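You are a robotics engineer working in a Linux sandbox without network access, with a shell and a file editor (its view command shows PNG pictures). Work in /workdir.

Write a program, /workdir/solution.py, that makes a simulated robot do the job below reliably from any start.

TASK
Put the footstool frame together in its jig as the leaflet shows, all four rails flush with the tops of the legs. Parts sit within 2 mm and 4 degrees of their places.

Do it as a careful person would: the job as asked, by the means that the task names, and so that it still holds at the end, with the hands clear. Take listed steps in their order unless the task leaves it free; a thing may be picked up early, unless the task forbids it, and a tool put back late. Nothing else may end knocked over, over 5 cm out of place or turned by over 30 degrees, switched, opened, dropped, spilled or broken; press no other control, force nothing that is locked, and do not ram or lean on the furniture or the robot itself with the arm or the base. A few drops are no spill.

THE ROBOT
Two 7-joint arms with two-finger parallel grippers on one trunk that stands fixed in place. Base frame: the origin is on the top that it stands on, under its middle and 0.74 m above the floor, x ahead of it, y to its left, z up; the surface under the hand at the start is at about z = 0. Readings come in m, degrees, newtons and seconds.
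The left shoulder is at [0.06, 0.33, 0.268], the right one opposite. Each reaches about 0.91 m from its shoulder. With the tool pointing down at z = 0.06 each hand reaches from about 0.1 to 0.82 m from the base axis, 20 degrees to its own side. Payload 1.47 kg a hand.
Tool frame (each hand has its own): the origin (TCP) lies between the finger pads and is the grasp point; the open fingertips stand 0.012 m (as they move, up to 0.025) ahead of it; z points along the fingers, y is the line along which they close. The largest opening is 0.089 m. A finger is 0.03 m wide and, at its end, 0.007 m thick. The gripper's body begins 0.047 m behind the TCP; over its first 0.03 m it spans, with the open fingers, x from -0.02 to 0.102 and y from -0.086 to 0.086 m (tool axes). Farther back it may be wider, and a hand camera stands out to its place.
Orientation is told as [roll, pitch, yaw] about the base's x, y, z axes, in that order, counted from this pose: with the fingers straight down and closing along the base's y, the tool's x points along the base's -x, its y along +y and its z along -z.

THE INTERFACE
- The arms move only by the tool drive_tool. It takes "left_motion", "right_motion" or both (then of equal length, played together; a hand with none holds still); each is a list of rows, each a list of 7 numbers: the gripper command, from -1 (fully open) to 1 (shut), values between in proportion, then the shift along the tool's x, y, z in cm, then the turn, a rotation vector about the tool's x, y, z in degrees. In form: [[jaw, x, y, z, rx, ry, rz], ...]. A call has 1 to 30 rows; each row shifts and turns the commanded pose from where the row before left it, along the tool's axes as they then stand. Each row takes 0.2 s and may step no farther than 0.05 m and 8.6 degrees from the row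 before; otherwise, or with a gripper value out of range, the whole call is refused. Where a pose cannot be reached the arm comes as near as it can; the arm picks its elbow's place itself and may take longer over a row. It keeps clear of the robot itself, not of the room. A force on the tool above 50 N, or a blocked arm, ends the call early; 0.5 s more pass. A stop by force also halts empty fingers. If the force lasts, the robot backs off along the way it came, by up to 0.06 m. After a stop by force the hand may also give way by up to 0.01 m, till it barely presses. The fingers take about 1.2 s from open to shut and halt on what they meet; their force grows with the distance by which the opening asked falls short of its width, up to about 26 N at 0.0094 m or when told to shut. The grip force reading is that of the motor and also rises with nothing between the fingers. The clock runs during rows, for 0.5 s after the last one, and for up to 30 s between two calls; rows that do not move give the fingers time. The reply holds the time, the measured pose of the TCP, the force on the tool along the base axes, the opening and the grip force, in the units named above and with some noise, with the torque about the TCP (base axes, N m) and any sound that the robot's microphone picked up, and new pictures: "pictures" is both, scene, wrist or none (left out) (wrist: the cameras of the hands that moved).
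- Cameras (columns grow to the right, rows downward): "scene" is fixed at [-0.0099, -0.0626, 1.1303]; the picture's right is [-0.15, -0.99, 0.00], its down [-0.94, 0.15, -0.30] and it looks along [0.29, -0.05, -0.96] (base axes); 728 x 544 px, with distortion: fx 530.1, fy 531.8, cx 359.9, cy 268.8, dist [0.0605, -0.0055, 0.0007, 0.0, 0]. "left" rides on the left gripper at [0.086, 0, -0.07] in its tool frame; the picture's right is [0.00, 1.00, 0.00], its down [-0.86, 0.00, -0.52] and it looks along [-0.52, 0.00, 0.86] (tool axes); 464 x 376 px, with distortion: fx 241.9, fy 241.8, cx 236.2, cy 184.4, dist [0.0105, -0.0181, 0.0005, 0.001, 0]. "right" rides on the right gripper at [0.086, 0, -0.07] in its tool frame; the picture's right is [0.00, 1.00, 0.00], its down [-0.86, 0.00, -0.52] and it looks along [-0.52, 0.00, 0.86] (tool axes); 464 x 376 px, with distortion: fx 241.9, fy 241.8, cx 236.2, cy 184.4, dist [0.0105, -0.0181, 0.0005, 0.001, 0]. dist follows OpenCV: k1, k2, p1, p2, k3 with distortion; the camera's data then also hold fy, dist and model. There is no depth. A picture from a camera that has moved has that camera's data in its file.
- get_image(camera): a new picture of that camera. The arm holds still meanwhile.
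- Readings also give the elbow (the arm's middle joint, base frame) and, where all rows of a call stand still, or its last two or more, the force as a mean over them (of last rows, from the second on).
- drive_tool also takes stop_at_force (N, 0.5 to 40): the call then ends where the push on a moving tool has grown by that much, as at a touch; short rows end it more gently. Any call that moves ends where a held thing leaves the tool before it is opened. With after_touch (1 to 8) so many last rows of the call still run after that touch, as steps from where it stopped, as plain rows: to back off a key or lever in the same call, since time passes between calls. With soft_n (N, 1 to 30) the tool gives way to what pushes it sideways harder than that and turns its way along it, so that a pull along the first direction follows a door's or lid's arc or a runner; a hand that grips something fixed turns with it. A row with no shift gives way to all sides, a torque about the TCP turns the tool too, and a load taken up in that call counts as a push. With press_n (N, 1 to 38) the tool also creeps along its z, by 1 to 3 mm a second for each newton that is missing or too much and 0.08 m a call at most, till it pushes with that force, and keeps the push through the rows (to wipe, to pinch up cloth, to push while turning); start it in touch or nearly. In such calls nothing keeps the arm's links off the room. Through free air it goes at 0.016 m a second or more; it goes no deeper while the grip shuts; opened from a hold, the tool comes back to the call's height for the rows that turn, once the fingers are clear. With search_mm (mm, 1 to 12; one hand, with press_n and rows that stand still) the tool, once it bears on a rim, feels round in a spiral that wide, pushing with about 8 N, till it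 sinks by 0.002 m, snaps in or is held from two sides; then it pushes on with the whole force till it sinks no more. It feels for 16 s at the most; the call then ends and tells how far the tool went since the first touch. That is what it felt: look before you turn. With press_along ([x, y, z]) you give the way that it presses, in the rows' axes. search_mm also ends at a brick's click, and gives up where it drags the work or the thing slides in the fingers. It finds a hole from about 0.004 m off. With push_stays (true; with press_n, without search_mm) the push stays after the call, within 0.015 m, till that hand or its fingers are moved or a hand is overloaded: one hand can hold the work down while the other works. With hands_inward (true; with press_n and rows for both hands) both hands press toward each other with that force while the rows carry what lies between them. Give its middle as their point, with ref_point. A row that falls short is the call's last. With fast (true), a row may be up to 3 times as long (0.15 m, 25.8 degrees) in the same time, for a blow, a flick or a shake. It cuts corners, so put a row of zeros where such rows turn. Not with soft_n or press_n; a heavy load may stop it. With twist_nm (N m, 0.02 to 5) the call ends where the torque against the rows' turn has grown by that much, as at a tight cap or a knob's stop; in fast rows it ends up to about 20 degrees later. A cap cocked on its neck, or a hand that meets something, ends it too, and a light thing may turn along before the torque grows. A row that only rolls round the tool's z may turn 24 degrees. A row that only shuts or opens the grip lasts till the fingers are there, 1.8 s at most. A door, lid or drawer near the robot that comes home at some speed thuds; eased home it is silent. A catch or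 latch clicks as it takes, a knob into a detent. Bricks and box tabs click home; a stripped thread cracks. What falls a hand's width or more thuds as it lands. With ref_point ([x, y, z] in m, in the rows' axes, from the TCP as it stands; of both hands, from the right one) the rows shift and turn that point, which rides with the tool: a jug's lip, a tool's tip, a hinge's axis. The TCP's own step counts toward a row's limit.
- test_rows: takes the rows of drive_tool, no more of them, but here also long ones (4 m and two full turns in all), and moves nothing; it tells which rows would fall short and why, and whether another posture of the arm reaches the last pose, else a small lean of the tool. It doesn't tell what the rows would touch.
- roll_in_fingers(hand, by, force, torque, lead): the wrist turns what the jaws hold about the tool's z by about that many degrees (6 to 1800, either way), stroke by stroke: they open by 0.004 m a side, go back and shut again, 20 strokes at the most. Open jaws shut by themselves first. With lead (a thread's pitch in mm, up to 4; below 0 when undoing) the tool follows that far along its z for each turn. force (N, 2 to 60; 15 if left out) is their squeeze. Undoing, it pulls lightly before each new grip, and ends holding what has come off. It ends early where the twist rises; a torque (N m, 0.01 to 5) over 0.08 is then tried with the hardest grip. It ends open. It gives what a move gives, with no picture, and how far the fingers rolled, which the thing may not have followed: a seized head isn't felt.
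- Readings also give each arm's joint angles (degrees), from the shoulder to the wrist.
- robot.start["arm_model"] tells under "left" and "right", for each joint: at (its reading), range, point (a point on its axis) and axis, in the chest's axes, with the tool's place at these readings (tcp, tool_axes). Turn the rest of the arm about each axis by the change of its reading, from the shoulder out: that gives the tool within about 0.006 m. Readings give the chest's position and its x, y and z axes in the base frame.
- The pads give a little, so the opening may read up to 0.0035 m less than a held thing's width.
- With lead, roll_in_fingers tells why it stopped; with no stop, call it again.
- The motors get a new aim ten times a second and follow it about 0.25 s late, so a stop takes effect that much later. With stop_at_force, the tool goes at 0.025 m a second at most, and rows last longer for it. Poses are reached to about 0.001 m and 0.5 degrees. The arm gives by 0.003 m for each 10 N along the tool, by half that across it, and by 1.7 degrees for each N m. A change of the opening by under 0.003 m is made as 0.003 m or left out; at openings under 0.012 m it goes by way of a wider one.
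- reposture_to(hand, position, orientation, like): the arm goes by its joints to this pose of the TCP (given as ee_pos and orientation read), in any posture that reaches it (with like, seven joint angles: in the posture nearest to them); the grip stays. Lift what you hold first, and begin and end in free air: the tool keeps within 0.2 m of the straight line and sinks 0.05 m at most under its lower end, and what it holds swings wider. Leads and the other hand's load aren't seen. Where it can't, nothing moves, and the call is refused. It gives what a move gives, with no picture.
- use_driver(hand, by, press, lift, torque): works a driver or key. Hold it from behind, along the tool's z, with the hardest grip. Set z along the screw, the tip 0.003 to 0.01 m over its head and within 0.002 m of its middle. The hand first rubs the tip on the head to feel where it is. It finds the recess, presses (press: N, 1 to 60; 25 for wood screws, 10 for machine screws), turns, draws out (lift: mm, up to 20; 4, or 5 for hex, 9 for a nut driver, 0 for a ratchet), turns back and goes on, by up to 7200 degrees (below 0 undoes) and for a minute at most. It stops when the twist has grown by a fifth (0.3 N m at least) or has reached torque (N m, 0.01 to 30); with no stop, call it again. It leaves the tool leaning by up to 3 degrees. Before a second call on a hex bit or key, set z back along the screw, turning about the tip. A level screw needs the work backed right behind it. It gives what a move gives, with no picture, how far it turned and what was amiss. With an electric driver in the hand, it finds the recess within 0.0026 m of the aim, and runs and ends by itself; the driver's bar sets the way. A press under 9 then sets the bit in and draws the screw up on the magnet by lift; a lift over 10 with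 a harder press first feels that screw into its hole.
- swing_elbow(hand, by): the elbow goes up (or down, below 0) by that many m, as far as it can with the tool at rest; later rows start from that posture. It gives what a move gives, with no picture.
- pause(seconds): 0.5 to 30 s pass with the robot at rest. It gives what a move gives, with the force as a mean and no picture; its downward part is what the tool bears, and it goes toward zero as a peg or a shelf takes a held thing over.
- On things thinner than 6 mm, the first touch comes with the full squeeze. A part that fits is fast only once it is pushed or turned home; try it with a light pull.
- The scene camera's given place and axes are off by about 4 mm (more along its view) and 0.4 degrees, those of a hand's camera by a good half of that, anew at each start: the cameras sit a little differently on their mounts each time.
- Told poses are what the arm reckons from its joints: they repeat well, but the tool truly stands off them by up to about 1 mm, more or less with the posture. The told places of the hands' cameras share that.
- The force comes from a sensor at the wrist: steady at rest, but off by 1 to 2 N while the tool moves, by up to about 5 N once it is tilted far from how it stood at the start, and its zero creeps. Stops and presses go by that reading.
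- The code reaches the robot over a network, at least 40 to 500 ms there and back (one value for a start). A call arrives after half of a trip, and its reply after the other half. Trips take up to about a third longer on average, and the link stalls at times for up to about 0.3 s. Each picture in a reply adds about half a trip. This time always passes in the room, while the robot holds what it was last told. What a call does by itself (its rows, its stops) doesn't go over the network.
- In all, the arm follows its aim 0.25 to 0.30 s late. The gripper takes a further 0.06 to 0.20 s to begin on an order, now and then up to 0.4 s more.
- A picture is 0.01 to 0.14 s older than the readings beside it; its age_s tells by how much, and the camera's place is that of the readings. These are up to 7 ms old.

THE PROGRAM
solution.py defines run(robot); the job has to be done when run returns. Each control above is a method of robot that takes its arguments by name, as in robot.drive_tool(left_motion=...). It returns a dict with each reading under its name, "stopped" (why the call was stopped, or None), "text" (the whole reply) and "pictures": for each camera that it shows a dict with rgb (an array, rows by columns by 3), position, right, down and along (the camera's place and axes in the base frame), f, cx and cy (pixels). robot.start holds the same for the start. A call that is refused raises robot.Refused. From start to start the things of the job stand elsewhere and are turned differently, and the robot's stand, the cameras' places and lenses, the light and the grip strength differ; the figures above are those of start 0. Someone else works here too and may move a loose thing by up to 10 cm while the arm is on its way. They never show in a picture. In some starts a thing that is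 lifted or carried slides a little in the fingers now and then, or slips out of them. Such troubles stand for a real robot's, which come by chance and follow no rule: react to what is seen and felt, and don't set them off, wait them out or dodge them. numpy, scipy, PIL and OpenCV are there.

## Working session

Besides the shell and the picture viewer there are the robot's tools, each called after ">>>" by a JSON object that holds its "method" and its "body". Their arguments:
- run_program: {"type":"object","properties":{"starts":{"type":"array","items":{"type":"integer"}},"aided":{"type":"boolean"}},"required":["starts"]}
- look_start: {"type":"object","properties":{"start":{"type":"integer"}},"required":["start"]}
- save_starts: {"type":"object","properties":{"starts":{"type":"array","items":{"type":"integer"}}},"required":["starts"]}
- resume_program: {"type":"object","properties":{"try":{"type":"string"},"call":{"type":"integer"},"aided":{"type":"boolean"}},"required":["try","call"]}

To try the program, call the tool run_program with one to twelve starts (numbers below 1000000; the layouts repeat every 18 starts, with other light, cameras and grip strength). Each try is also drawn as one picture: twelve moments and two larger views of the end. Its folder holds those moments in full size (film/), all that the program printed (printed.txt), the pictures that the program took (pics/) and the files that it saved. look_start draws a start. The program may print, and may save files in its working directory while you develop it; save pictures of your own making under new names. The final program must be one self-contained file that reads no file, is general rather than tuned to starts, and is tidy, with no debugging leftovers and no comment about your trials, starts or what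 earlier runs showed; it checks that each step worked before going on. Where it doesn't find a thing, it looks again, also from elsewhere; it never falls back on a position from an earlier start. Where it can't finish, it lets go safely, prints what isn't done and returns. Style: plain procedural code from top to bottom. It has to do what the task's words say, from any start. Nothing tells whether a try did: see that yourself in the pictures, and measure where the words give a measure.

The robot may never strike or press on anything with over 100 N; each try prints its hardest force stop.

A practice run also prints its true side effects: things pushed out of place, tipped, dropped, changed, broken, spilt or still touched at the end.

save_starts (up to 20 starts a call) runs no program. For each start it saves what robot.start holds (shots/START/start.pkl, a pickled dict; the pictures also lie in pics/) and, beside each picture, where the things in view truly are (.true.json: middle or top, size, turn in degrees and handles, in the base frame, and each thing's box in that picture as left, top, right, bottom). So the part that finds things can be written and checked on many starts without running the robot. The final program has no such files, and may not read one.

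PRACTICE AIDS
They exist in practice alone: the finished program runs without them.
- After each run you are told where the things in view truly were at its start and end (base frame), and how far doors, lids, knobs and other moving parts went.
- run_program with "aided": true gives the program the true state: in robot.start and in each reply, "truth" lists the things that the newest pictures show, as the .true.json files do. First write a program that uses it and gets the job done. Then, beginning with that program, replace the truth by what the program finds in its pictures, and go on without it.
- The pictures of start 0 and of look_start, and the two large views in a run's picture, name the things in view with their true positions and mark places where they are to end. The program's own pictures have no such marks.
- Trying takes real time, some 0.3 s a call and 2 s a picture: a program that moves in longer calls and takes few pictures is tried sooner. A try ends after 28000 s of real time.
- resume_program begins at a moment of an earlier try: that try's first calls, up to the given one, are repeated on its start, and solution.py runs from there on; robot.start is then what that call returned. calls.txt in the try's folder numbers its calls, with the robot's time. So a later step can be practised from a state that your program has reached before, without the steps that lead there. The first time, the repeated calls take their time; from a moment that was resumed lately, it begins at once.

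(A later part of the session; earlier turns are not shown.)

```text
truly, at the start (base frame, m): slotted leg middle [0.112, 0.142, 0.075], turned -134.0 degrees; slotted leg middle [0.554, 0.215, 0.075], turned -171.0 degrees; slotted leg middle [0.147, 0.214, 0.075], turned -128.0 degrees; slotted leg middle [0.34, 0.188, 0.075], turned 102.0 degrees; long oak rail middle [0.155, -0.051, 0.018], turned 82.0 degrees; short walnut rail middle [0.313, -0.513, 0.018], turned -177.0 degrees; long oak rail middle [0.304, -0.301, 0.018], turned 162.0 degrees; short walnut rail middle [0.163, -0.416, 0.018], turned 12.0 degrees; footstool leaflet middle [0.583, -0.058, 0.133], turned -100.0 degrees
truly, at the end (base frame, m): slotted leg middle [0.405, 0.055, 0.087], turned -180.0 degrees; slotted leg middle [0.255, -0.155, 0.087], turned 90.0 degrees; slotted leg middle [0.255, 0.055, 0.087], turned -180.0 degrees; slotted leg middle [0.405, -0.155, 0.087], turned 0.0 degrees; long oak rail middle [0.255, -0.05, 0.144], turned 90.0 degrees; short walnut rail middle [0.33, 0.055, 0.144], turned -180.0 degrees; long oak rail middle [0.405, -0.05, 0.144], turned -90.0 degrees; short walnut rail middle [0.331, -0.155, 0.144], turned 0.0 degrees
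5.0 0.1 143.9 | -0.20 0.01 -89.85) 0.85 87
[831|1310] remeasure leg (74.9 -104.7 86.8 | -0.04 -0.02 -89.85) 1.0 77
[831|1310] remeasure short (0.3 -105.2 144.0 | 0.01 0.02 0.11) 0.8 68
[831|1310] home? short 0.4 0.2 [0.37 0.   0.  ]
[837|1315] elbow [  4.5 -40.3 -19.1 116.6 -12.8 101.6  17.2] [ -6.  -38.4 -13.6 117.   -8.7 100.3  11.8] [0.0006 0.1057]
[837|1315] reposture right [ -6.  -38.4 -13.6 117.   -8.7 100.3  11.8]
[854|1333] elbow [  2.  -36.2  21.  119.1  16.   80.7 -15.2] [ 12.1 -34.4  14.9 119.4  10.9  79.3 -10.4] [0.0002 0.1506]
[860|1339] elbow [ 32.  -49.3  20.3 125.3  21.7  87.7 -22.5] [ 53.2 -45.2  10.1 126.2  10.1  83.5 -10.3] [0.0006 0.1989]
[868|1346] elbow [  72.8  -24.8  -19.   110.7   -3.1   94.  -104.7] [  72.8  -24.8  -18.9  110.8   -3.1   94.  -104.6] [0.0008 0.049 ]
[887|1365] elbow [ 10.  -41.5 -21.7 116.5 -14.8 102.3  20.2] [-24.2 -36.6  -3.1 117.2  -2.2  99.3   3.1] [0.0004 0.2206]
[901|1381] elbow [  0.6 -36.7  21.7 119.2  16.8  80.8 -15.9] [  9.5 -35.   16.4 119.5  12.2  79.5 -11.6] [0.0003 0.0998]
[908|1388] elbow [ 29.7 -50.1  21.3 125.2  22.7  88.4 -23.6] [ 51.9 -45.3  10.8 126.   10.7  83.9 -11.3] [0.0007 0.157 ]
[915|1396] elbow [  71.6  -24.6  -18.3  110.8   -2.6   94.3 -105.1] [  71.5  -24.6  -18.2  110.9   -2.7   94.2 -104.9] [0.0004 0.1873]
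[934|1415] elbow [  9.2 -41.2 -21.5 116.6 -14.6 102.1  19.4] [  1.4 -39.4 -17.6 116.8 -11.5 101.   15.4] [0.0003 0.1449]
[934|1415] reposture right [  1.4 -39.4 -17.6 116.8 -11.5 101.   15.4]
[936|1417] remeasure long (74.9 -0.1 144.8 | -0.16 -0.05 -89.78) 0.84 915
[936|1417] remeasure leg (-75.2 104.9 87.1 | -0.03 0.09 -0.24) 0.85 544
[936|1417] remeasure leg (74.8 -104.8 87.7 | -0.07 -0.05 -90.11) 0.91 556
[936|1417] remeasure leg (-74.8 -104.9 87.7 | 0.04 -0.02 179.97) 0.79 497
[936|1417] remeasure leg (74.5 105.0 87.4 | -0.06 0.04 -0.23) 0.91 666
[936|1417] remeasure long (-74.9 -0.4 144.7 | -0.04 0.02 -89.79) 0.91 966
[936|1417] remeasure short (-1.0 105.1 145.1 | 0.02 0.02 0.07) 0.86 696
[936|1417] remeasure short (0.1 -104.9 144.5 | -0.02 -0.00 0.27) 0.81 571
[936|1417] home? leg 0.2 0.1 [-0.19  0.   -0.  ]
[936|1417] home? leg 0.8 0.8 [-0.17  0.   -0.  ]
[936|1417] home? leg 0.8 0.7 [ 0.22 -0.    0.  ]
[936|1417] home? leg 0.6 0.4 [-0.49  0.   -0.  ]
[936|1417] home? long 0.8 0.5 [ 0.  -0.3 -0. ]
[936|1417] home? long 0.9 0.3 [ 0.   -0.46 -0.  ]
[936|1417] home? short 1.5 0.6 [-0.69 -0.   -0.  ]
[936|1417] home? short 0.5 0.1 [-0. -0. -0.]
The frame is together in its jig.

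start 10: the program ran to its end; ended at 786 s after 535 calls; force stops 0; side effects: none; picture: runs/018_start10/film.png
truly, at the start (base frame, m): slotted leg middle [0.353, 0.473, 0.075], turned 59.0 degrees; slotted leg middle [0.275, 0.384, 0.075], turned 125.0 degrees; slotted leg middle [0.404, 0.404, 0.075], turned -99.0 degrees; slotted leg middle [0.225, 0.228, 0.075], turned -63.0 degrees; long oak rail middle [0.422, -0.184, 0.018], turned -176.0 degrees; short walnut rail middle [0.226, -0.248, 0.018], turned 2.0 degrees; long oak rail middle [0.28, -0.13, 0.018], turned 179.0 degrees; short walnut rail middle [0.319, -0.34, 0.018], turned 152.0 degrees; footstool leaflet middle [0.574, 0.144, 0.133], turned -82.0 degrees
truly, at the end (base frame, m): slotted leg middle [0.405, 0.155, 0.087], turned 0.0 degrees; slotted leg middle [0.255, 0.155, 0.087], turned 0.0 degrees; slotted leg middle [0.405, -0.055, 0.087], turned -90.0 degrees; slotted leg middle [0.255, -0.055, 0.087], turned -90.0 degrees; long oak rail middle [0.255, 0.05, 0.144], turned -90.0 degrees; short walnut rail middle [0.33, 0.155, 0.144], turned 0.0 degrees; long oak rail middle [0.405, 0.05, 0.144], turned -90.0 degrees; short walnut rail middle [0.331, -0.055, 0.144], turned -180.0 degrees
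 143.5 | -0.13 -0.11 -90.03) 0.94 92
[700|1171] remeasure leg (74.7 -104.9 86.9 | 0.01 0.03 89.75) 0.98 68
[700|1171] remeasure short (-0.1 -105.0 144.0 | 0.03 -0.01 -0.04) 0.94 62
[700|1171] home? short 0.1 0.2 [ 0.02 -0.    0.  ]
[705|1176] elbow [  8.5 -40.7 -21.3 116.3 -14.  102.2  18.8] [  1.  -39.1 -17.5 116.5 -11.1 101.1  14.8] [0.0003 0.175 ]
[705|1176] reposture right [  1.  -39.1 -17.5 116.5 -11.1 101.1  14.8]
[717|1190] elbow [  0.4 -36.9  21.9 119.3  17.   81.  -15.7] [  9.4 -35.   16.5 119.5  12.3  79.6 -11.4] [0.0002 0.021 ]
[722|1196] elbow [ 29.8 -50.   21.2 125.   22.6  88.9 -24.2] [ 51.4 -45.5  11.  125.9  11.   84.4 -11.7] [0.0005 0.1422]
[728|1203] elbow [  70.6  -24.8  -17.4  111.1   -2.4   93.9 -105.5] [  70.6  -24.8  -17.5  111.2   -2.4   93.9 -105.5] [0.0002 0.055 ]
[745|1220] elbow [  8.3 -40.9 -21.1 116.5 -14.  102.2  19.1] [  1.4 -39.3 -17.6 116.6 -11.3 101.2  15.5] [0.0002 0.1562]
[745|1220] reposture left [  1.4 -39.3 -17.6 116.6 -11.3 101.2  15.5]
[758|1236] elbow [  2.3 -36.3  20.8 119.1  16.   80.9 -15. ] [ 11.7 -34.7  14.9 119.6  11.4  79.5 -10.5] [0.0004 0.1892]
[763|1242] elbow [ 31.7 -49.6  20.6 125.2  21.5  88.  -22.8] [ 53.5 -45.2  10.1 126.1   9.7  83.7 -10.2] [0.0005 0.0811]
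[769|1248] elbow [  73.4  -25.1  -19.6  111.1   -3.3   94.1 -104.6] [  73.4  -25.2  -19.5  111.1   -3.3   94.1 -104.4] [0.0003 0.1017]
[786|1265] elbow [  9.8 -41.7 -21.8 116.7 -14.7 102.1  20. ] [-24.8 -36.6  -3.1 117.3  -1.8  99.2   2.7] [0.0003 0.2098]
[786|1265] remeasure long (75.3 0.4 144.6 | -0.06 -0.02 -89.94) 0.93 906
[786|1265] remeasure long (-74.6 0.1 144.8 | -0.01 0.02 90.05) 0.92 984
[786|1265] remeasure leg (75.2 -105.0 87.2 | 0.08 0.07 89.95) 0.95 666
[786|1265] remeasure leg (75.2 105.3 87.4 | -0.12 0.05 -0.14) 0.96 560
[786|1265] remeasure leg (-74.7 -104.9 87.3 | -0.05 0.05 -0.54) 0.9 547
[786|1265] remeasure short (-0.2 105.3 145.3 | -0.04 0.00 -179.86) 0.93 555
[786|1265] remeasure short (0.4 -104.7 144.4 | 0.00 0.00 0.10) 0.88 708
[786|1265] remeasure leg (-74.8 105.0 87.2 | -0.02 -0.12 -89.69) 0.94 482
[786|1265] home? leg 0.3 0.3 [ 0.19  0.   -0.  ]
[786|1265] home? leg 0.5 0.5 [ 0.16  0.   -0.  ]
[786|1265] home? leg 0.4 0.4 [ 0.29  0.   -0.  ]
[786|1265] home? leg 0.3 0.2 [ 0.17  0.   -0.  ]
[786|1265] home? long 0.8 0.4 [-0.    0.13  0.  ]
[786|1265] home? long 0.9 0.6 [ 0.   -0.09 -0.  ]
[786|1265] home? short 1.3 0.9 [-0.45 -0.   -0.  ]
[786|1265] home? short 0.6 0.1 [0.03 0.   0.  ]
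The frame is together in its jig.

start 11: the program ran to its end; ended at 695 s after 486 calls; force stops 0; side effects: none; picture: runs/018_start11/film.png
truly, at the start (base frame, m): slotted leg middle [0.25, 0.228, 0.075], turned 95.0 degrees; slotted leg middle [0.34, 0.191, 0.075], turned -4.0 degrees; slotted leg middle [0.461, 0.116, 0.075], turned 168.0 degrees; slotted leg middle [0.296, 0.054, 0.075], turned -69.0 degrees; long oak rail middle [0.312, -0.361, 0.018], turned 0.0 degrees; short walnut rail middle [0.351, -0.458, 0.018], turned -2.0 degrees; long oak rail middle [0.316, -0.427, 0.018], turned 0.0 degrees; short walnut rail middle [0.173, -0.603, 0.018], turned 114.0 degrees; footstool leaflet middle [0.599, -0.173, 0.133], turned -93.0 degrees
truly, at the end (base frame, m): slotted leg middle [0.255, -0.045, 0.087], turned 90.0 degrees; slotted leg middle [0.405, -0.045, 0.087], turned -90.0 degrees; slotted leg middle [0.255, -0.255, 0.087], turned 90.0 degrees; slotted leg middle [0.405, -0.255, 0.087], turned -90.0 degrees; long oak rail middle [0.405, -0.15, 0.144], turned 90.0 degrees; short walnut rail middle [0.33, -0.045, 0.144], turned 0.0 degrees; long oak rail middle [0.255, -0.149, 0.144], turned 90.0 degrees; short walnut rail middle [0.331, -0.254, 0.144], turned -180.0 degrees
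lies on the row's line, as far along as the tool got
[606|1029] lower 6.8 -> 2.1 [-0.2 -0.9  1. ] [0.08, 0.05, 0.07]
[614|1038] locate (0.7 -0.3 0.8 | -0.04 -0.18 0.04) 0.81 548
[614|1038] remeasure long (75.7 0.2 143.9 | 0.19 -0.01 90.14) 0.85 89
[614|1038] remeasure leg (75.5 -104.9 86.9 | -0.01 0.02 -0.66) 0.69 67
[614|1038] remeasure short (0.9 -104.9 144.0 | 0.02 -0.01 179.92) 0.93 61
[614|1038] home? short 0.9 0.2 [ 0.55 -0.    0.  ]
[617|1041] reposture right [-17.8 -37.   -7.  117.1  -4.2  99.5   5.9]
[629|1055] elbow [  1.9 -36.6  20.9 119.3  16.3  80.7 -15. ] [ 12.3 -34.7  14.6 119.6  10.9  79.2 -10.2] [0.0008 0.076 ]
[634|1060] elbow [ 32.2 -49.4  20.2 125.2  21.3  88.1 -22.6] [ 53.1 -45.3  10.2 126.1  10.   84.  -10.5] [0.0004 0.07  ]
[640|1067] elbow [  72.9  -25.1  -18.9  111.1   -3.4   94.  -104.5] [  72.8  -25.1  -19.   111.1   -3.3   94.  -104.5] [0.0002 0.1221]
[657|1086] elbow [ 10.4 -41.9 -22.2 116.7 -14.8 102.2  20.5] [-24.5 -36.7  -3.2 117.3  -1.8  99.3   2.9] [0.0006 0.1474]
[668|1100] elbow [  1.1 -36.4  21.7 119.1  16.3  80.9 -15.1] [ 11.5 -34.5  15.3 119.3  11.2  79.5 -10.2] [0.0002 0.0771]
[673|1106] elbow [ 31.6 -49.8  20.4 125.4  21.8  88.1 -23. ] [ 53.9 -45.3   9.6 126.1   9.7  83.8 -10.1] [0.0006 0.1757]
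[678|1113] elbow [  72.   -24.7  -18.5  110.9   -2.7   94.1 -105.1] [  71.9  -24.7  -18.4  110.9   -2.7   94.1 -105. ] [0.0003 0.0788]
[695|1132] elbow [ 10.6 -41.4 -22.2 116.3 -15.  102.6  20.3] [-28.5 -36.2  -0.7 116.9  -0.7  99.4   0.8] [0.0004 0.1096]
[695|1132] remeasure long (75.5 0.1 144.6 | 0.14 0.03 90.09) 0.81 817
[695|1132] remeasure long (-74.6 0.4 145.1 | 0.02 0.09 90.19) 0.84 766
[695|1132] remeasure short (0.2 105.4 144.8 | -0.02 0.03 -0.22) 0.89 726
[695|1132] remeasure leg (75.4 -104.6 87.5 | -0.00 0.01 -0.48) 0.87 501
[695|1132] remeasure leg (-74.7 -104.7 87.4 | 0.03 -0.03 -0.09) 0.79 420
[695|1132] remeasure leg (75.3 105.0 87.1 | -0.04 -0.01 -90.16) 0.9 659
[695|1132] remeasure leg (-75.2 105.5 87.2 | -0.03 0.05 -0.14) 0.85 591
[695|1132] remeasure short (0.6 -104.4 145.0 | 0.02 -0.00 -179.92) 0.9 455
[695|1132] home? leg 0.7 0.5 [0.4 0.  0. ]
[695|1132] home? leg 0.6 0.4 [0.27 0.   0.  ]
[695|1132] home? leg 0.3 0.2 [0.32 0.   0.  ]
[695|1132] home? leg 0.6 0.3 [-0.2 -0.  -0. ]
[695|1132] home? long 0.8 0.4 [ 0.   -0.05 -0.  ]
[695|1132] home? long 1.2 1.0 [-0.    0.03  0.  ]
[695|1132] home? short 0.9 0.6 [ 0.04 -0.    0.  ]
[695|1132] home? short 1.3 0.7 [0.2 0.  0. ]
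The frame is together in its jig.

start 12: the program ran to its end; ended at 748 s after 476 calls; force stops 0; side effects: none; picture: runs/018_start12/film.png
truly, at the start (base frame, m): slotted leg middle [0.208, 0.454, 0.075], turned -130.0 degrees; slotted leg middle [0.441, 0.558, 0.075], turned -37.0 degrees; slotted leg middle [0.232, 0.569, 0.075], turned -69.0 degrees; slotted leg middle [0.333, 0.577, 0.075], turned -113.0 degrees; long oak rail middle [0.253, 0.037, 0.018], turned -1.0 degrees; short walnut rail middle [0.298, -0.104, 0.018], turned -177.0 degrees; long oak rail middle [0.275, -0.037, 0.018], turned -8.0 degrees; short walnut rail middle [0.119, -0.161, 0.018], turned 13.0 degrees; footstool leaflet middle [0.609, 0.262, 0.133], turned -93.0 degrees
truly, at the end (base frame, m): slotted leg middle [0.255, 0.145, 0.087], turned 90.0 degrees; slotted leg middle [0.405, 0.145, 0.087], turned 0.0 degrees; slotted leg middle [0.255, 0.355, 0.087], turned -90.0 degrees; slotted leg middle [0.405, 0.355, 0.087], turned -90.0 degrees; long oak rail middle [0.405, 0.251, 0.144], turned -90.0 degrees; short walnut rail middle [0.33, 0.355, 0.144], turned -180.0 degrees; long oak rail middle [0.255, 0.25, 0.144], turned -90.0 degrees; short walnut rail middle [0.33, 0.145, 0.144], turned 0.0 degrees; new spindle middle [0.295, -0.64, 0.075], turned -90.0 degrees; split spindle middle [0.345, -0.64, 0.075], turned -90.0 degrees; spindle holder middle [0.32, -0.64, 0.015], turned -90.0 degrees
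he commanded pose now lies on the row's line, as far along as the tool got
[649|1069] lower 7.2 -> 4.1 [0.  0.  0.8] [0.02, 0.05, -0.12]
[657|1079] locate (0.7 -1.0 -0.2 | -0.14 -0.07 -0.01) 0.87 498
[657|1079] remeasure long (74.8 0.5 143.8 | 0.19 0.04 90.10) 0.79 82
[657|1079] remeasure leg (75.0 -104.7 86.8 | 0.00 -0.08 90.18) 0.94 79
[657|1079] remeasure short (-0.1 -105.4 144.0 | 0.01 0.03 0.27) 0.88 74
[657|1079] home? short 0.4 0.2 [-0.07 -0.   -0.  ]
[672|1097] elbow [  4.4 -35.6  19.6 119.   14.9  80.5 -13.6] [ 14.1 -34.1  13.5 119.4  10.2  79.3  -9.2] [0.0003 0.186 ]
[678|1103] elbow [ 33.7 -49.3  19.7 125.6  20.5  87.2 -21.9] [ 59.4 -44.8   6.9 126.4   6.6  82.9  -7.2] [0.0004 0.1619]
[684|1112] elbow [  79.6  -26.1  -23.9  110.9   -5.2   94.4 -102.3] [ 6.300e+01 -2.390e+01 -1.210e+01  1.111e+02 -1.000e-01  9.400e+01
 -1.078e+02] [0.0004 0.1631]
[702|1131] elbow [ -0.2 -39.3 -16.9 117.  -10.8 100.6  14.5] [-10.5 -37.6 -11.2 117.1  -6.9  99.7   9.5] [0.0003 0.0783]
[702|1131] reposture left [-10.5 -37.6 -11.2 117.1  -6.9  99.7   9.5]
[718|1148] elbow [  5.9 -35.4  18.4 119.3  14.1  80.1 -12.9] [ 20.2 -33.5   9.5 119.6   7.1  78.6  -6.4] [0.0003 0.1694]
[723|1153] elbow [ 38.8 -47.9  17.1 125.6  17.7  86.4 -18.8] [ 46.6 -46.3  13.3 125.8  13.5  85.  -14.3] [0.0006 0.0922]
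[746|1180] elbow [  3.4 -39.7 -18.9 116.6 -12.  101.3  16.3] [ -7.  -37.8 -13.3 116.8  -8.1 100.2  11.2] [0.0004 0.1562]
[746|1180] reposture right [ -7.  -37.8 -13.3 116.8  -8.1 100.2  11.2]
[748|1181] remeasure long (74.7 0.3 144.7 | 0.18 -0.01 89.94) 0.88 679
[748|1181] remeasure long (-75.2 -0.9 144.5 | 0.05 0.03 89.97) 0.86 655
[748|1181] remeasure leg (74.9 104.8 87.3 | 0.05 0.02 89.99) 0.94 362
[748|1181] remeasure leg (74.8 -104.9 87.3 | -0.01 -0.06 90.16) 0.9 522
[748|1182] remeasure leg (-75.0 -105.3 86.8 | 0.05 0.01 -90.26) 0.86 577
[748|1182] remeasure short (-0.5 104.7 145.1 | -0.03 -0.00 -179.77) 0.86 362
[748|1182] remeasure short (-0.2 -105.2 144.5 | 0.03 0.03 0.29) 0.85 585
[748|1182] remeasure leg (-75.0 104.4 87.3 | 0.01 0.01 -0.33) 0.88 419
[748|1182] home? leg 0.4 0.4 [-0.12 -0.   -0.  ]
[748|1182] home? leg 0.3 0.3 [-0.17 -0.   -0.  ]
[748|1182] home? leg 0.3 -0.2 [-0.02 -0.   -0.  ]
[748|1182] home? leg 0.6 0.3 [0.03 0.   0.  ]
[748|1182] home? long 0.8 0.6 [-0.    0.34  0.  ]
[748|1182] home? long 1.1 0.4 [ 0.  -0.5 -0. ]
[748|1182] home? short 1.2 0.9 [-0.47 -0.   -0.  ]
[748|1182] home? short 0.6 0.4 [-0.07 -0.   -0.  ]
The frame is together in its jig.

start 13: the program ran to its end; ended at 928 s after 663 calls; force stops 0; side effects: none; picture: runs/018_start13/film.png
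truly, at the start (base frame, m): slotted leg middle [0.51, 0.419, 0.075], turned 92.0 degrees; slotted leg middle [0.142, 0.097, 0.075], turned -56.0 degrees; slotted leg middle [0.198, 0.283, 0.075], turned -11.0 degrees; slotted leg middle [0.268, 0.498, 0.075], turned 72.0 degrees; long oak rail middle [0.191, -0.132, 0.018], turned -31.0 degrees; short walnut rail middle [0.423, -0.281, 0.018], turned 0.0 degrees; long oak rail middle [0.296, -0.24, 0.018], turned -179.0 degrees; short walnut rail middle [0.37, -0.358, 0.018], turned 5.0 degrees; footstool leaflet middle [0.584, -0.015, 0.133], turned -96.0 degrees
truly, at the end (base frame, m): slotted leg middle [0.405, 0.155, 0.087], turned 90.0 degrees; slotted leg middle [0.405, -0.054, 0.087], turned -90.0 degrees; slotted leg middle [0.255, -0.055, 0.087], turned -90.0 degrees; slotted leg middle [0.255, 0.155, 0.087], turned -90.0 degrees; long oak rail middle [0.255, 0.049, 0.144], turned -90.0 degrees; short walnut rail middle [0.33, 0.155, 0.144], turned 0.0 degrees; long oak rail middle [0.405, 0.051, 0.144], turned -90.0 degrees; short walnut rail middle [0.33, -0.055, 0.144], turned 0.0 degrees
te (0.6 0.6 0.0 | 0.03 0.03 -0.00) 0.9 542
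[846|1343] remeasure leg (74.5 -105.0 87.2 | 0.03 0.02 -0.33) 0.86 68
[846|1343] remeasure long (74.5 0.3 144.0 | 0.12 0.03 90.20) 0.93 86
[846|1343] remeasure short (0.2 -105.8 144.0 | 0.00 -0.04 -179.58) 0.93 60
[846|1343] home? short 0.8 -0.2 [0.3 0.  0. ]
[850|1348] elbow [  2.8 -39.5 -18.5 116.6 -11.7 101.3  16. ] [ -7.7 -37.9 -12.8 117.   -7.9 100.   10.7] [0.0003 0.0533]
[850|1348] reposture right [ -7.7 -37.9 -12.8 117.   -7.9 100.   10.7]
[863|1363] elbow [  2.2 -36.4  20.8 119.4  15.9  80.3 -14.6] [ 12.3 -34.5  14.7 119.7  10.8  79.   -9.8] [0.0007 0.1689]
[868|1368] elbow [ 32.3 -49.2  20.  125.2  21.2  88.  -22.8] [ 54.1 -45.    9.4 126.    9.6  84.  -10.3] [0.0005 0.1575]
[873|1376] elbow [  73.9  -25.2  -19.8  111.    -3.6   94.2 -104.2] [  73.8  -25.2  -19.7  111.1   -3.6   94.2 -104.1] [2.000e-04 2.025e-01]
[891|1393] elbow [ 10.2 -41.5 -22.1 116.5 -14.8 102.4  19.7] [-23.2 -36.4  -3.8 117.   -2.4  99.5   3.1] [0.0004 0.1255]
[901|1404] elbow [  1.8 -36.5  21.2 119.2  16.   80.6 -14.7] [ 11.9 -34.6  15.  119.6  11.1  79.4 -10.4] [0.0005 0.0894]
[905|1410] elbow [ 31.9 -49.2  20.4 125.   21.5  88.3 -22.8] [ 53.2 -45.   10.  125.9  10.1  84.1 -10.6] [0.0003 0.2257]
[911|1416] elbow [  72.7  -24.9  -19.2  111.    -2.9   94.1 -104.9] [  72.7  -24.9  -19.1  110.9   -2.9   94.1 -104.7] [0.0003 0.1225]
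[928|1433] elbow [  9.2 -41.5 -21.5 116.7 -14.5 101.9  19.9] [-24.5 -36.7  -3.1 117.2  -1.9  99.1   3. ] [0.0003 0.2693]
[928|1433] remeasure long (-75.2 -1.0 144.7 | -0.01 -0.12 90.14) 0.84 966
[928|1433] remeasure leg (-75.1 -105.6 87.2 | -0.01 -0.07 0.36) 0.84 536
[928|1433] remeasure leg (-75.0 104.2 87.5 | 0.10 -0.10 -90.26) 0.85 473
[928|1433] remeasure leg (74.6 -104.9 87.4 | -0.02 0.01 0.16) 0.89 668
[928|1433] remeasure leg (74.9 104.8 87.4 | -0.09 0.04 0.12) 0.91 545
[928|1433] remeasure long (74.8 0.4 144.7 | 0.08 -0.02 90.09) 0.89 907
[928|1433] remeasure short (0.3 -105.3 144.6 | 0.01 -0.04 -179.52) 0.88 699
[928|1433] remeasure short (-0.6 104.6 145.0 | 0.02 0.01 0.43) 0.96 545
[928|1433] home? leg 0.6 0.1 [-0.08 -0.   -0.  ]
[928|1433] home? leg 0.9 0.6 [-0.02 -0.   -0.  ]
[928|1433] home? leg 0.6 0.4 [-0.38 -0.   -0.  ]
[928|1433] home? leg 0.4 0.4 [-0.09 -0.   -0.  ]
[928|1433] home? long 1.2 0.6 [ 0.   -0.37 -0.  ]
[928|1433] home? long 0.9 0.5 [0.   0.42 0.  ]
[928|1433] home? short 0.8 0.3 [0.5 0.  0. ]
[928|1433] home? short 1.3 0.7 [-0.45 -0.   -0.  ]
The frame is together in its jig.

start 14: the program ran to its end; ended at 1942 s after 1092 calls; force stops 0; side effects: none; picture: runs/018_start14/film.png
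truly, at the start (base frame, m): slotted leg middle [0.081, 0.192, 0.075], turned 77.0 degrees; slotted leg middle [0.426, 0.151, 0.075], turned -150.0 degrees; slotted leg middle [0.406, 0.238, 0.075], turned -91.0 degrees; slotted leg middle [0.321, 0.217, 0.075], turned -87.0 degrees; long oak rail middle [0.197, -0.235, 0.018], turned 174.0 degrees; short walnut rail middle [0.344, -0.358, 0.018], turned -7.0 degrees; long oak rail middle [0.383, -0.302, 0.018], turned -2.0 degrees; short walnut rail middle [0.362, -0.504, 0.018], turned 76.0 degrees; footstool leaflet middle [0.589, 0.078, 0.133], turned -90.0 degrees
truly, at the end (base frame, m): slotted leg middle [0.255, 0.055, 0.087], turned 90.0 degrees; slotted leg middle [0.255, -0.155, 0.087], turned -180.0 degrees; slotted leg middle [0.405, 0.056, 0.087], turned -90.0 degrees; slotted leg middle [0.405, -0.155, 0.087], turned -180.0 degrees; long oak rail middle [0.405, -0.049, 0.144], turned 90.0 degrees; short walnut rail middle [0.28, 0.201, 0.018], turned 0.0 degrees; long oak rail middle [0.255, -0.035, 0.144], turned 90.0 degrees; short walnut rail middle [0.362, -0.504, 0.018], turned 76.0 degrees
2, -0.1, 0.01]
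[1822|2512] lower 7.0 -> 1.5 [ 0.  -0.3  1.8] [0.03, 0.22, 0.05]
[1830|2520] recheck short (0.2 0.7 -0.0 | -0.00 -0.01 -0.03) 0.94 98
[1838|2528] elbow [-112.9   68.5  147.2  112.2  -38.5  125.4   59. ] [-166.1   43.3  156.4  116.8  -16.5  103.2   22.5] [0.0019 0.186 ]
[1838|2528] reposture right [-166.1   43.3  156.4  116.8  -16.5  103.2   22.5]
[1858|2549] elbow [ -3.2 -37.7  23.8 119.1  19.   81.6 -17.5] [  3.5 -36.1  20.  119.4  15.5  80.4 -14.3] [0.0002 0.1309]
[1864|2556] elbow [ 24.9 -51.3  23.3 124.7  25.   90.3 -26.9] [ 56.9 -44.6   8.2 126.1   7.9  83.6  -8.3] [0.0007 0.149 ]
[1872|2565] elbow [  76.5  -25.8  -21.7  111.2   -4.3   93.9 -103.3] [  51.   -23.4   -3.3  111.3    3.5   93.8 -111.6] [0.0003 0.2112]
[1890|2582] reposture left [ -9.8 -37.6 -11.9 117.   -6.9  99.9   9.3]
[1908|2598] elbow [  1.7 -36.4  21.2 119.2  16.1  80.8 -14.9] [ 11.  -34.8  15.5 119.6  11.4  79.5 -10.4] [0.0005 0.1427]
[1914|2605] elbow [ 31.3 -50.   20.5 125.5  22.   88.3 -23.3] [ 53.1 -45.5  10.1 126.3  10.1  83.9 -10.7] [0.0005 0.0564]
[1922|2613] elbow [  72.6  -24.9  -18.7  110.9   -3.2   94.1 -104.6] [  72.6  -24.9  -18.7  110.9   -3.2   94.1 -104.7] [0.0003 0.1096]
[1942|2631] elbow [  9.6 -41.3 -21.7 116.6 -14.7 102.3  19.7] [-24.4 -36.4  -3.1 117.2  -2.1  99.4   2.7] [0.0004 0.1222]
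[1942|2631] remeasure leg (-74.8 -104.9 87.1 | -0.11 -0.06 -0.13) 0.93 656
[1942|2631] remeasure long (-74.9 1.8 144.8 | 0.23 -0.09 90.01) 0.6 1058
[1942|2631] remeasure leg (74.4 -105.0 87.2 | -0.13 -0.03 -90.30) 0.95 821
[1942|2631] remeasure leg (-75.3 105.2 86.9 | 0.08 -0.05 -179.80) 0.89 862
[1942|2631] remeasure leg (74.7 105.3 87.0 | 0.05 0.06 -0.28) 0.92 898
[1942|2631] remeasure long (74.3 0.7 144.8 | 0.09 0.02 89.96) 0.9 1072
[1942|2631] remeasure long (-74.9 1.7 144.7 | 0.06 0.00 90.02) 0.59 1078
[1942|2631] remeasure short (-0.0 -103.9 143.2 | 0.00 -0.02 -0.36) 0.2 615
[1942|2631] remeasure short (-0.3 104.9 143.3 | 0.00 0.01 -0.34) 0.16 747
[1942|2642] found short (281.4 201.1 18.2 | -0.00 0.01 0.14) 0.88
[1942|2642] found long (256.4 -34.8 144.5 | -0.61 0.01 -89.99) 0.87
[1942|2642] found short (362.7 -502.5 18.7 | 0.01 -0.00 -103.94) 0.82
[1942|2642] home? leg 0.2 0.2 [0.2 0.  0. ]
[1942|2642] home? leg 0.6 0.3 [-0.59 -0.   -0.  ]
[1942|2642] home? leg 0.3 -0.1 [-0.25 -0.   -0.  ]
[1942|2642] home? leg 0.5 0.0 [-0.33 -0.   -0.  ]
[1942|2642] home? long 1.3 0.9 [0.   0.58 0.  ]
[1942|2642] CAP
Not done, still to be seated: 1 long rails, 2 short rails
```

```bash
cd /workdir; for r in runs/018_*; do echo "== $r $(grep -c MOVE $r/printed.txt) moves, $(grep -c FAILED $r/printed.txt) failed, $(grep -c DROPPED $r/printed.txt) dropped; $(tail -2 $r/printed.txt | cut -c1-100 | tr '\n' ' ')"; done
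```

```text
== runs/018_start1 10 moves, 2 failed, 1 dropped; [1206|1786] home? short 1.3 0.3 [-0.32 -0.   -0.  ] The frame is together in its jig. 
== runs/018_start10 8 moves, 0 failed, 0 dropped; [786|1265] home? short 0.6 0.1 [0.03 0.   0.  ] The frame is together in its jig. 
== runs/018_start11 8 moves, 0 failed, 0 dropped; [695|1132] home? short 1.3 0.7 [0.2 0.  0. ] The frame is together in its jig. 
== runs/018_start12 8 moves, 0 failed, 0 dropped; [748|1182] home? short 0.6 0.4 [-0.07 -0.   -0.  ] The frame is together in its jig. 
== runs/018_start13 9 moves, 1 failed, 0 dropped; [928|1433] home? short 1.3 0.7 [-0.45 -0.   -0.  ] The frame is together in its jig. 
== runs/018_start14 12 moves, 5 failed, 1 dropped; [1942|2642] CAP Not done, still to be seated: 1 long rails, 2 short rails 
== runs/018_start17 12 moves, 5 failed, 2 dropped; [1348|2009] home? short 0.7 0.4 [-0.24 -0.   -0.  ] The frame is together in its jig. 
== runs/018_start4 10 moves, 2 failed, 0 dropped; [1144|1664] home? short 0.8 0.4 [0.18 0.   0.  ] The frame is together in its jig. 
== runs/018_start5 18 moves, 10 failed, 1 dropped; [1892|2427] reposture right [-169.    41.8  157.1  116.7  -15.   102.2   20. ] Not done, still to be seated: 2 short rails 
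== runs/018_start6 13 moves, 3 failed, 0 dropped; [1715|2454] reposture right [ -9.1 -38.2 -12.4 117.5  -7.4  99.6   9.7] The frame is together in its jig. 
== runs/018_start7 8 moves, 0 failed, 0 dropped; [665|1113] home? short 0.7 0.4 [-0.34  0.   -0.  ] The frame is together in its jig. 
== runs/018_start8 9 moves, 0 failed, 0 dropped; [936|1417] home? short 0.5 0.1 [-0. -0. -0.] The frame is together in its jig. 
```

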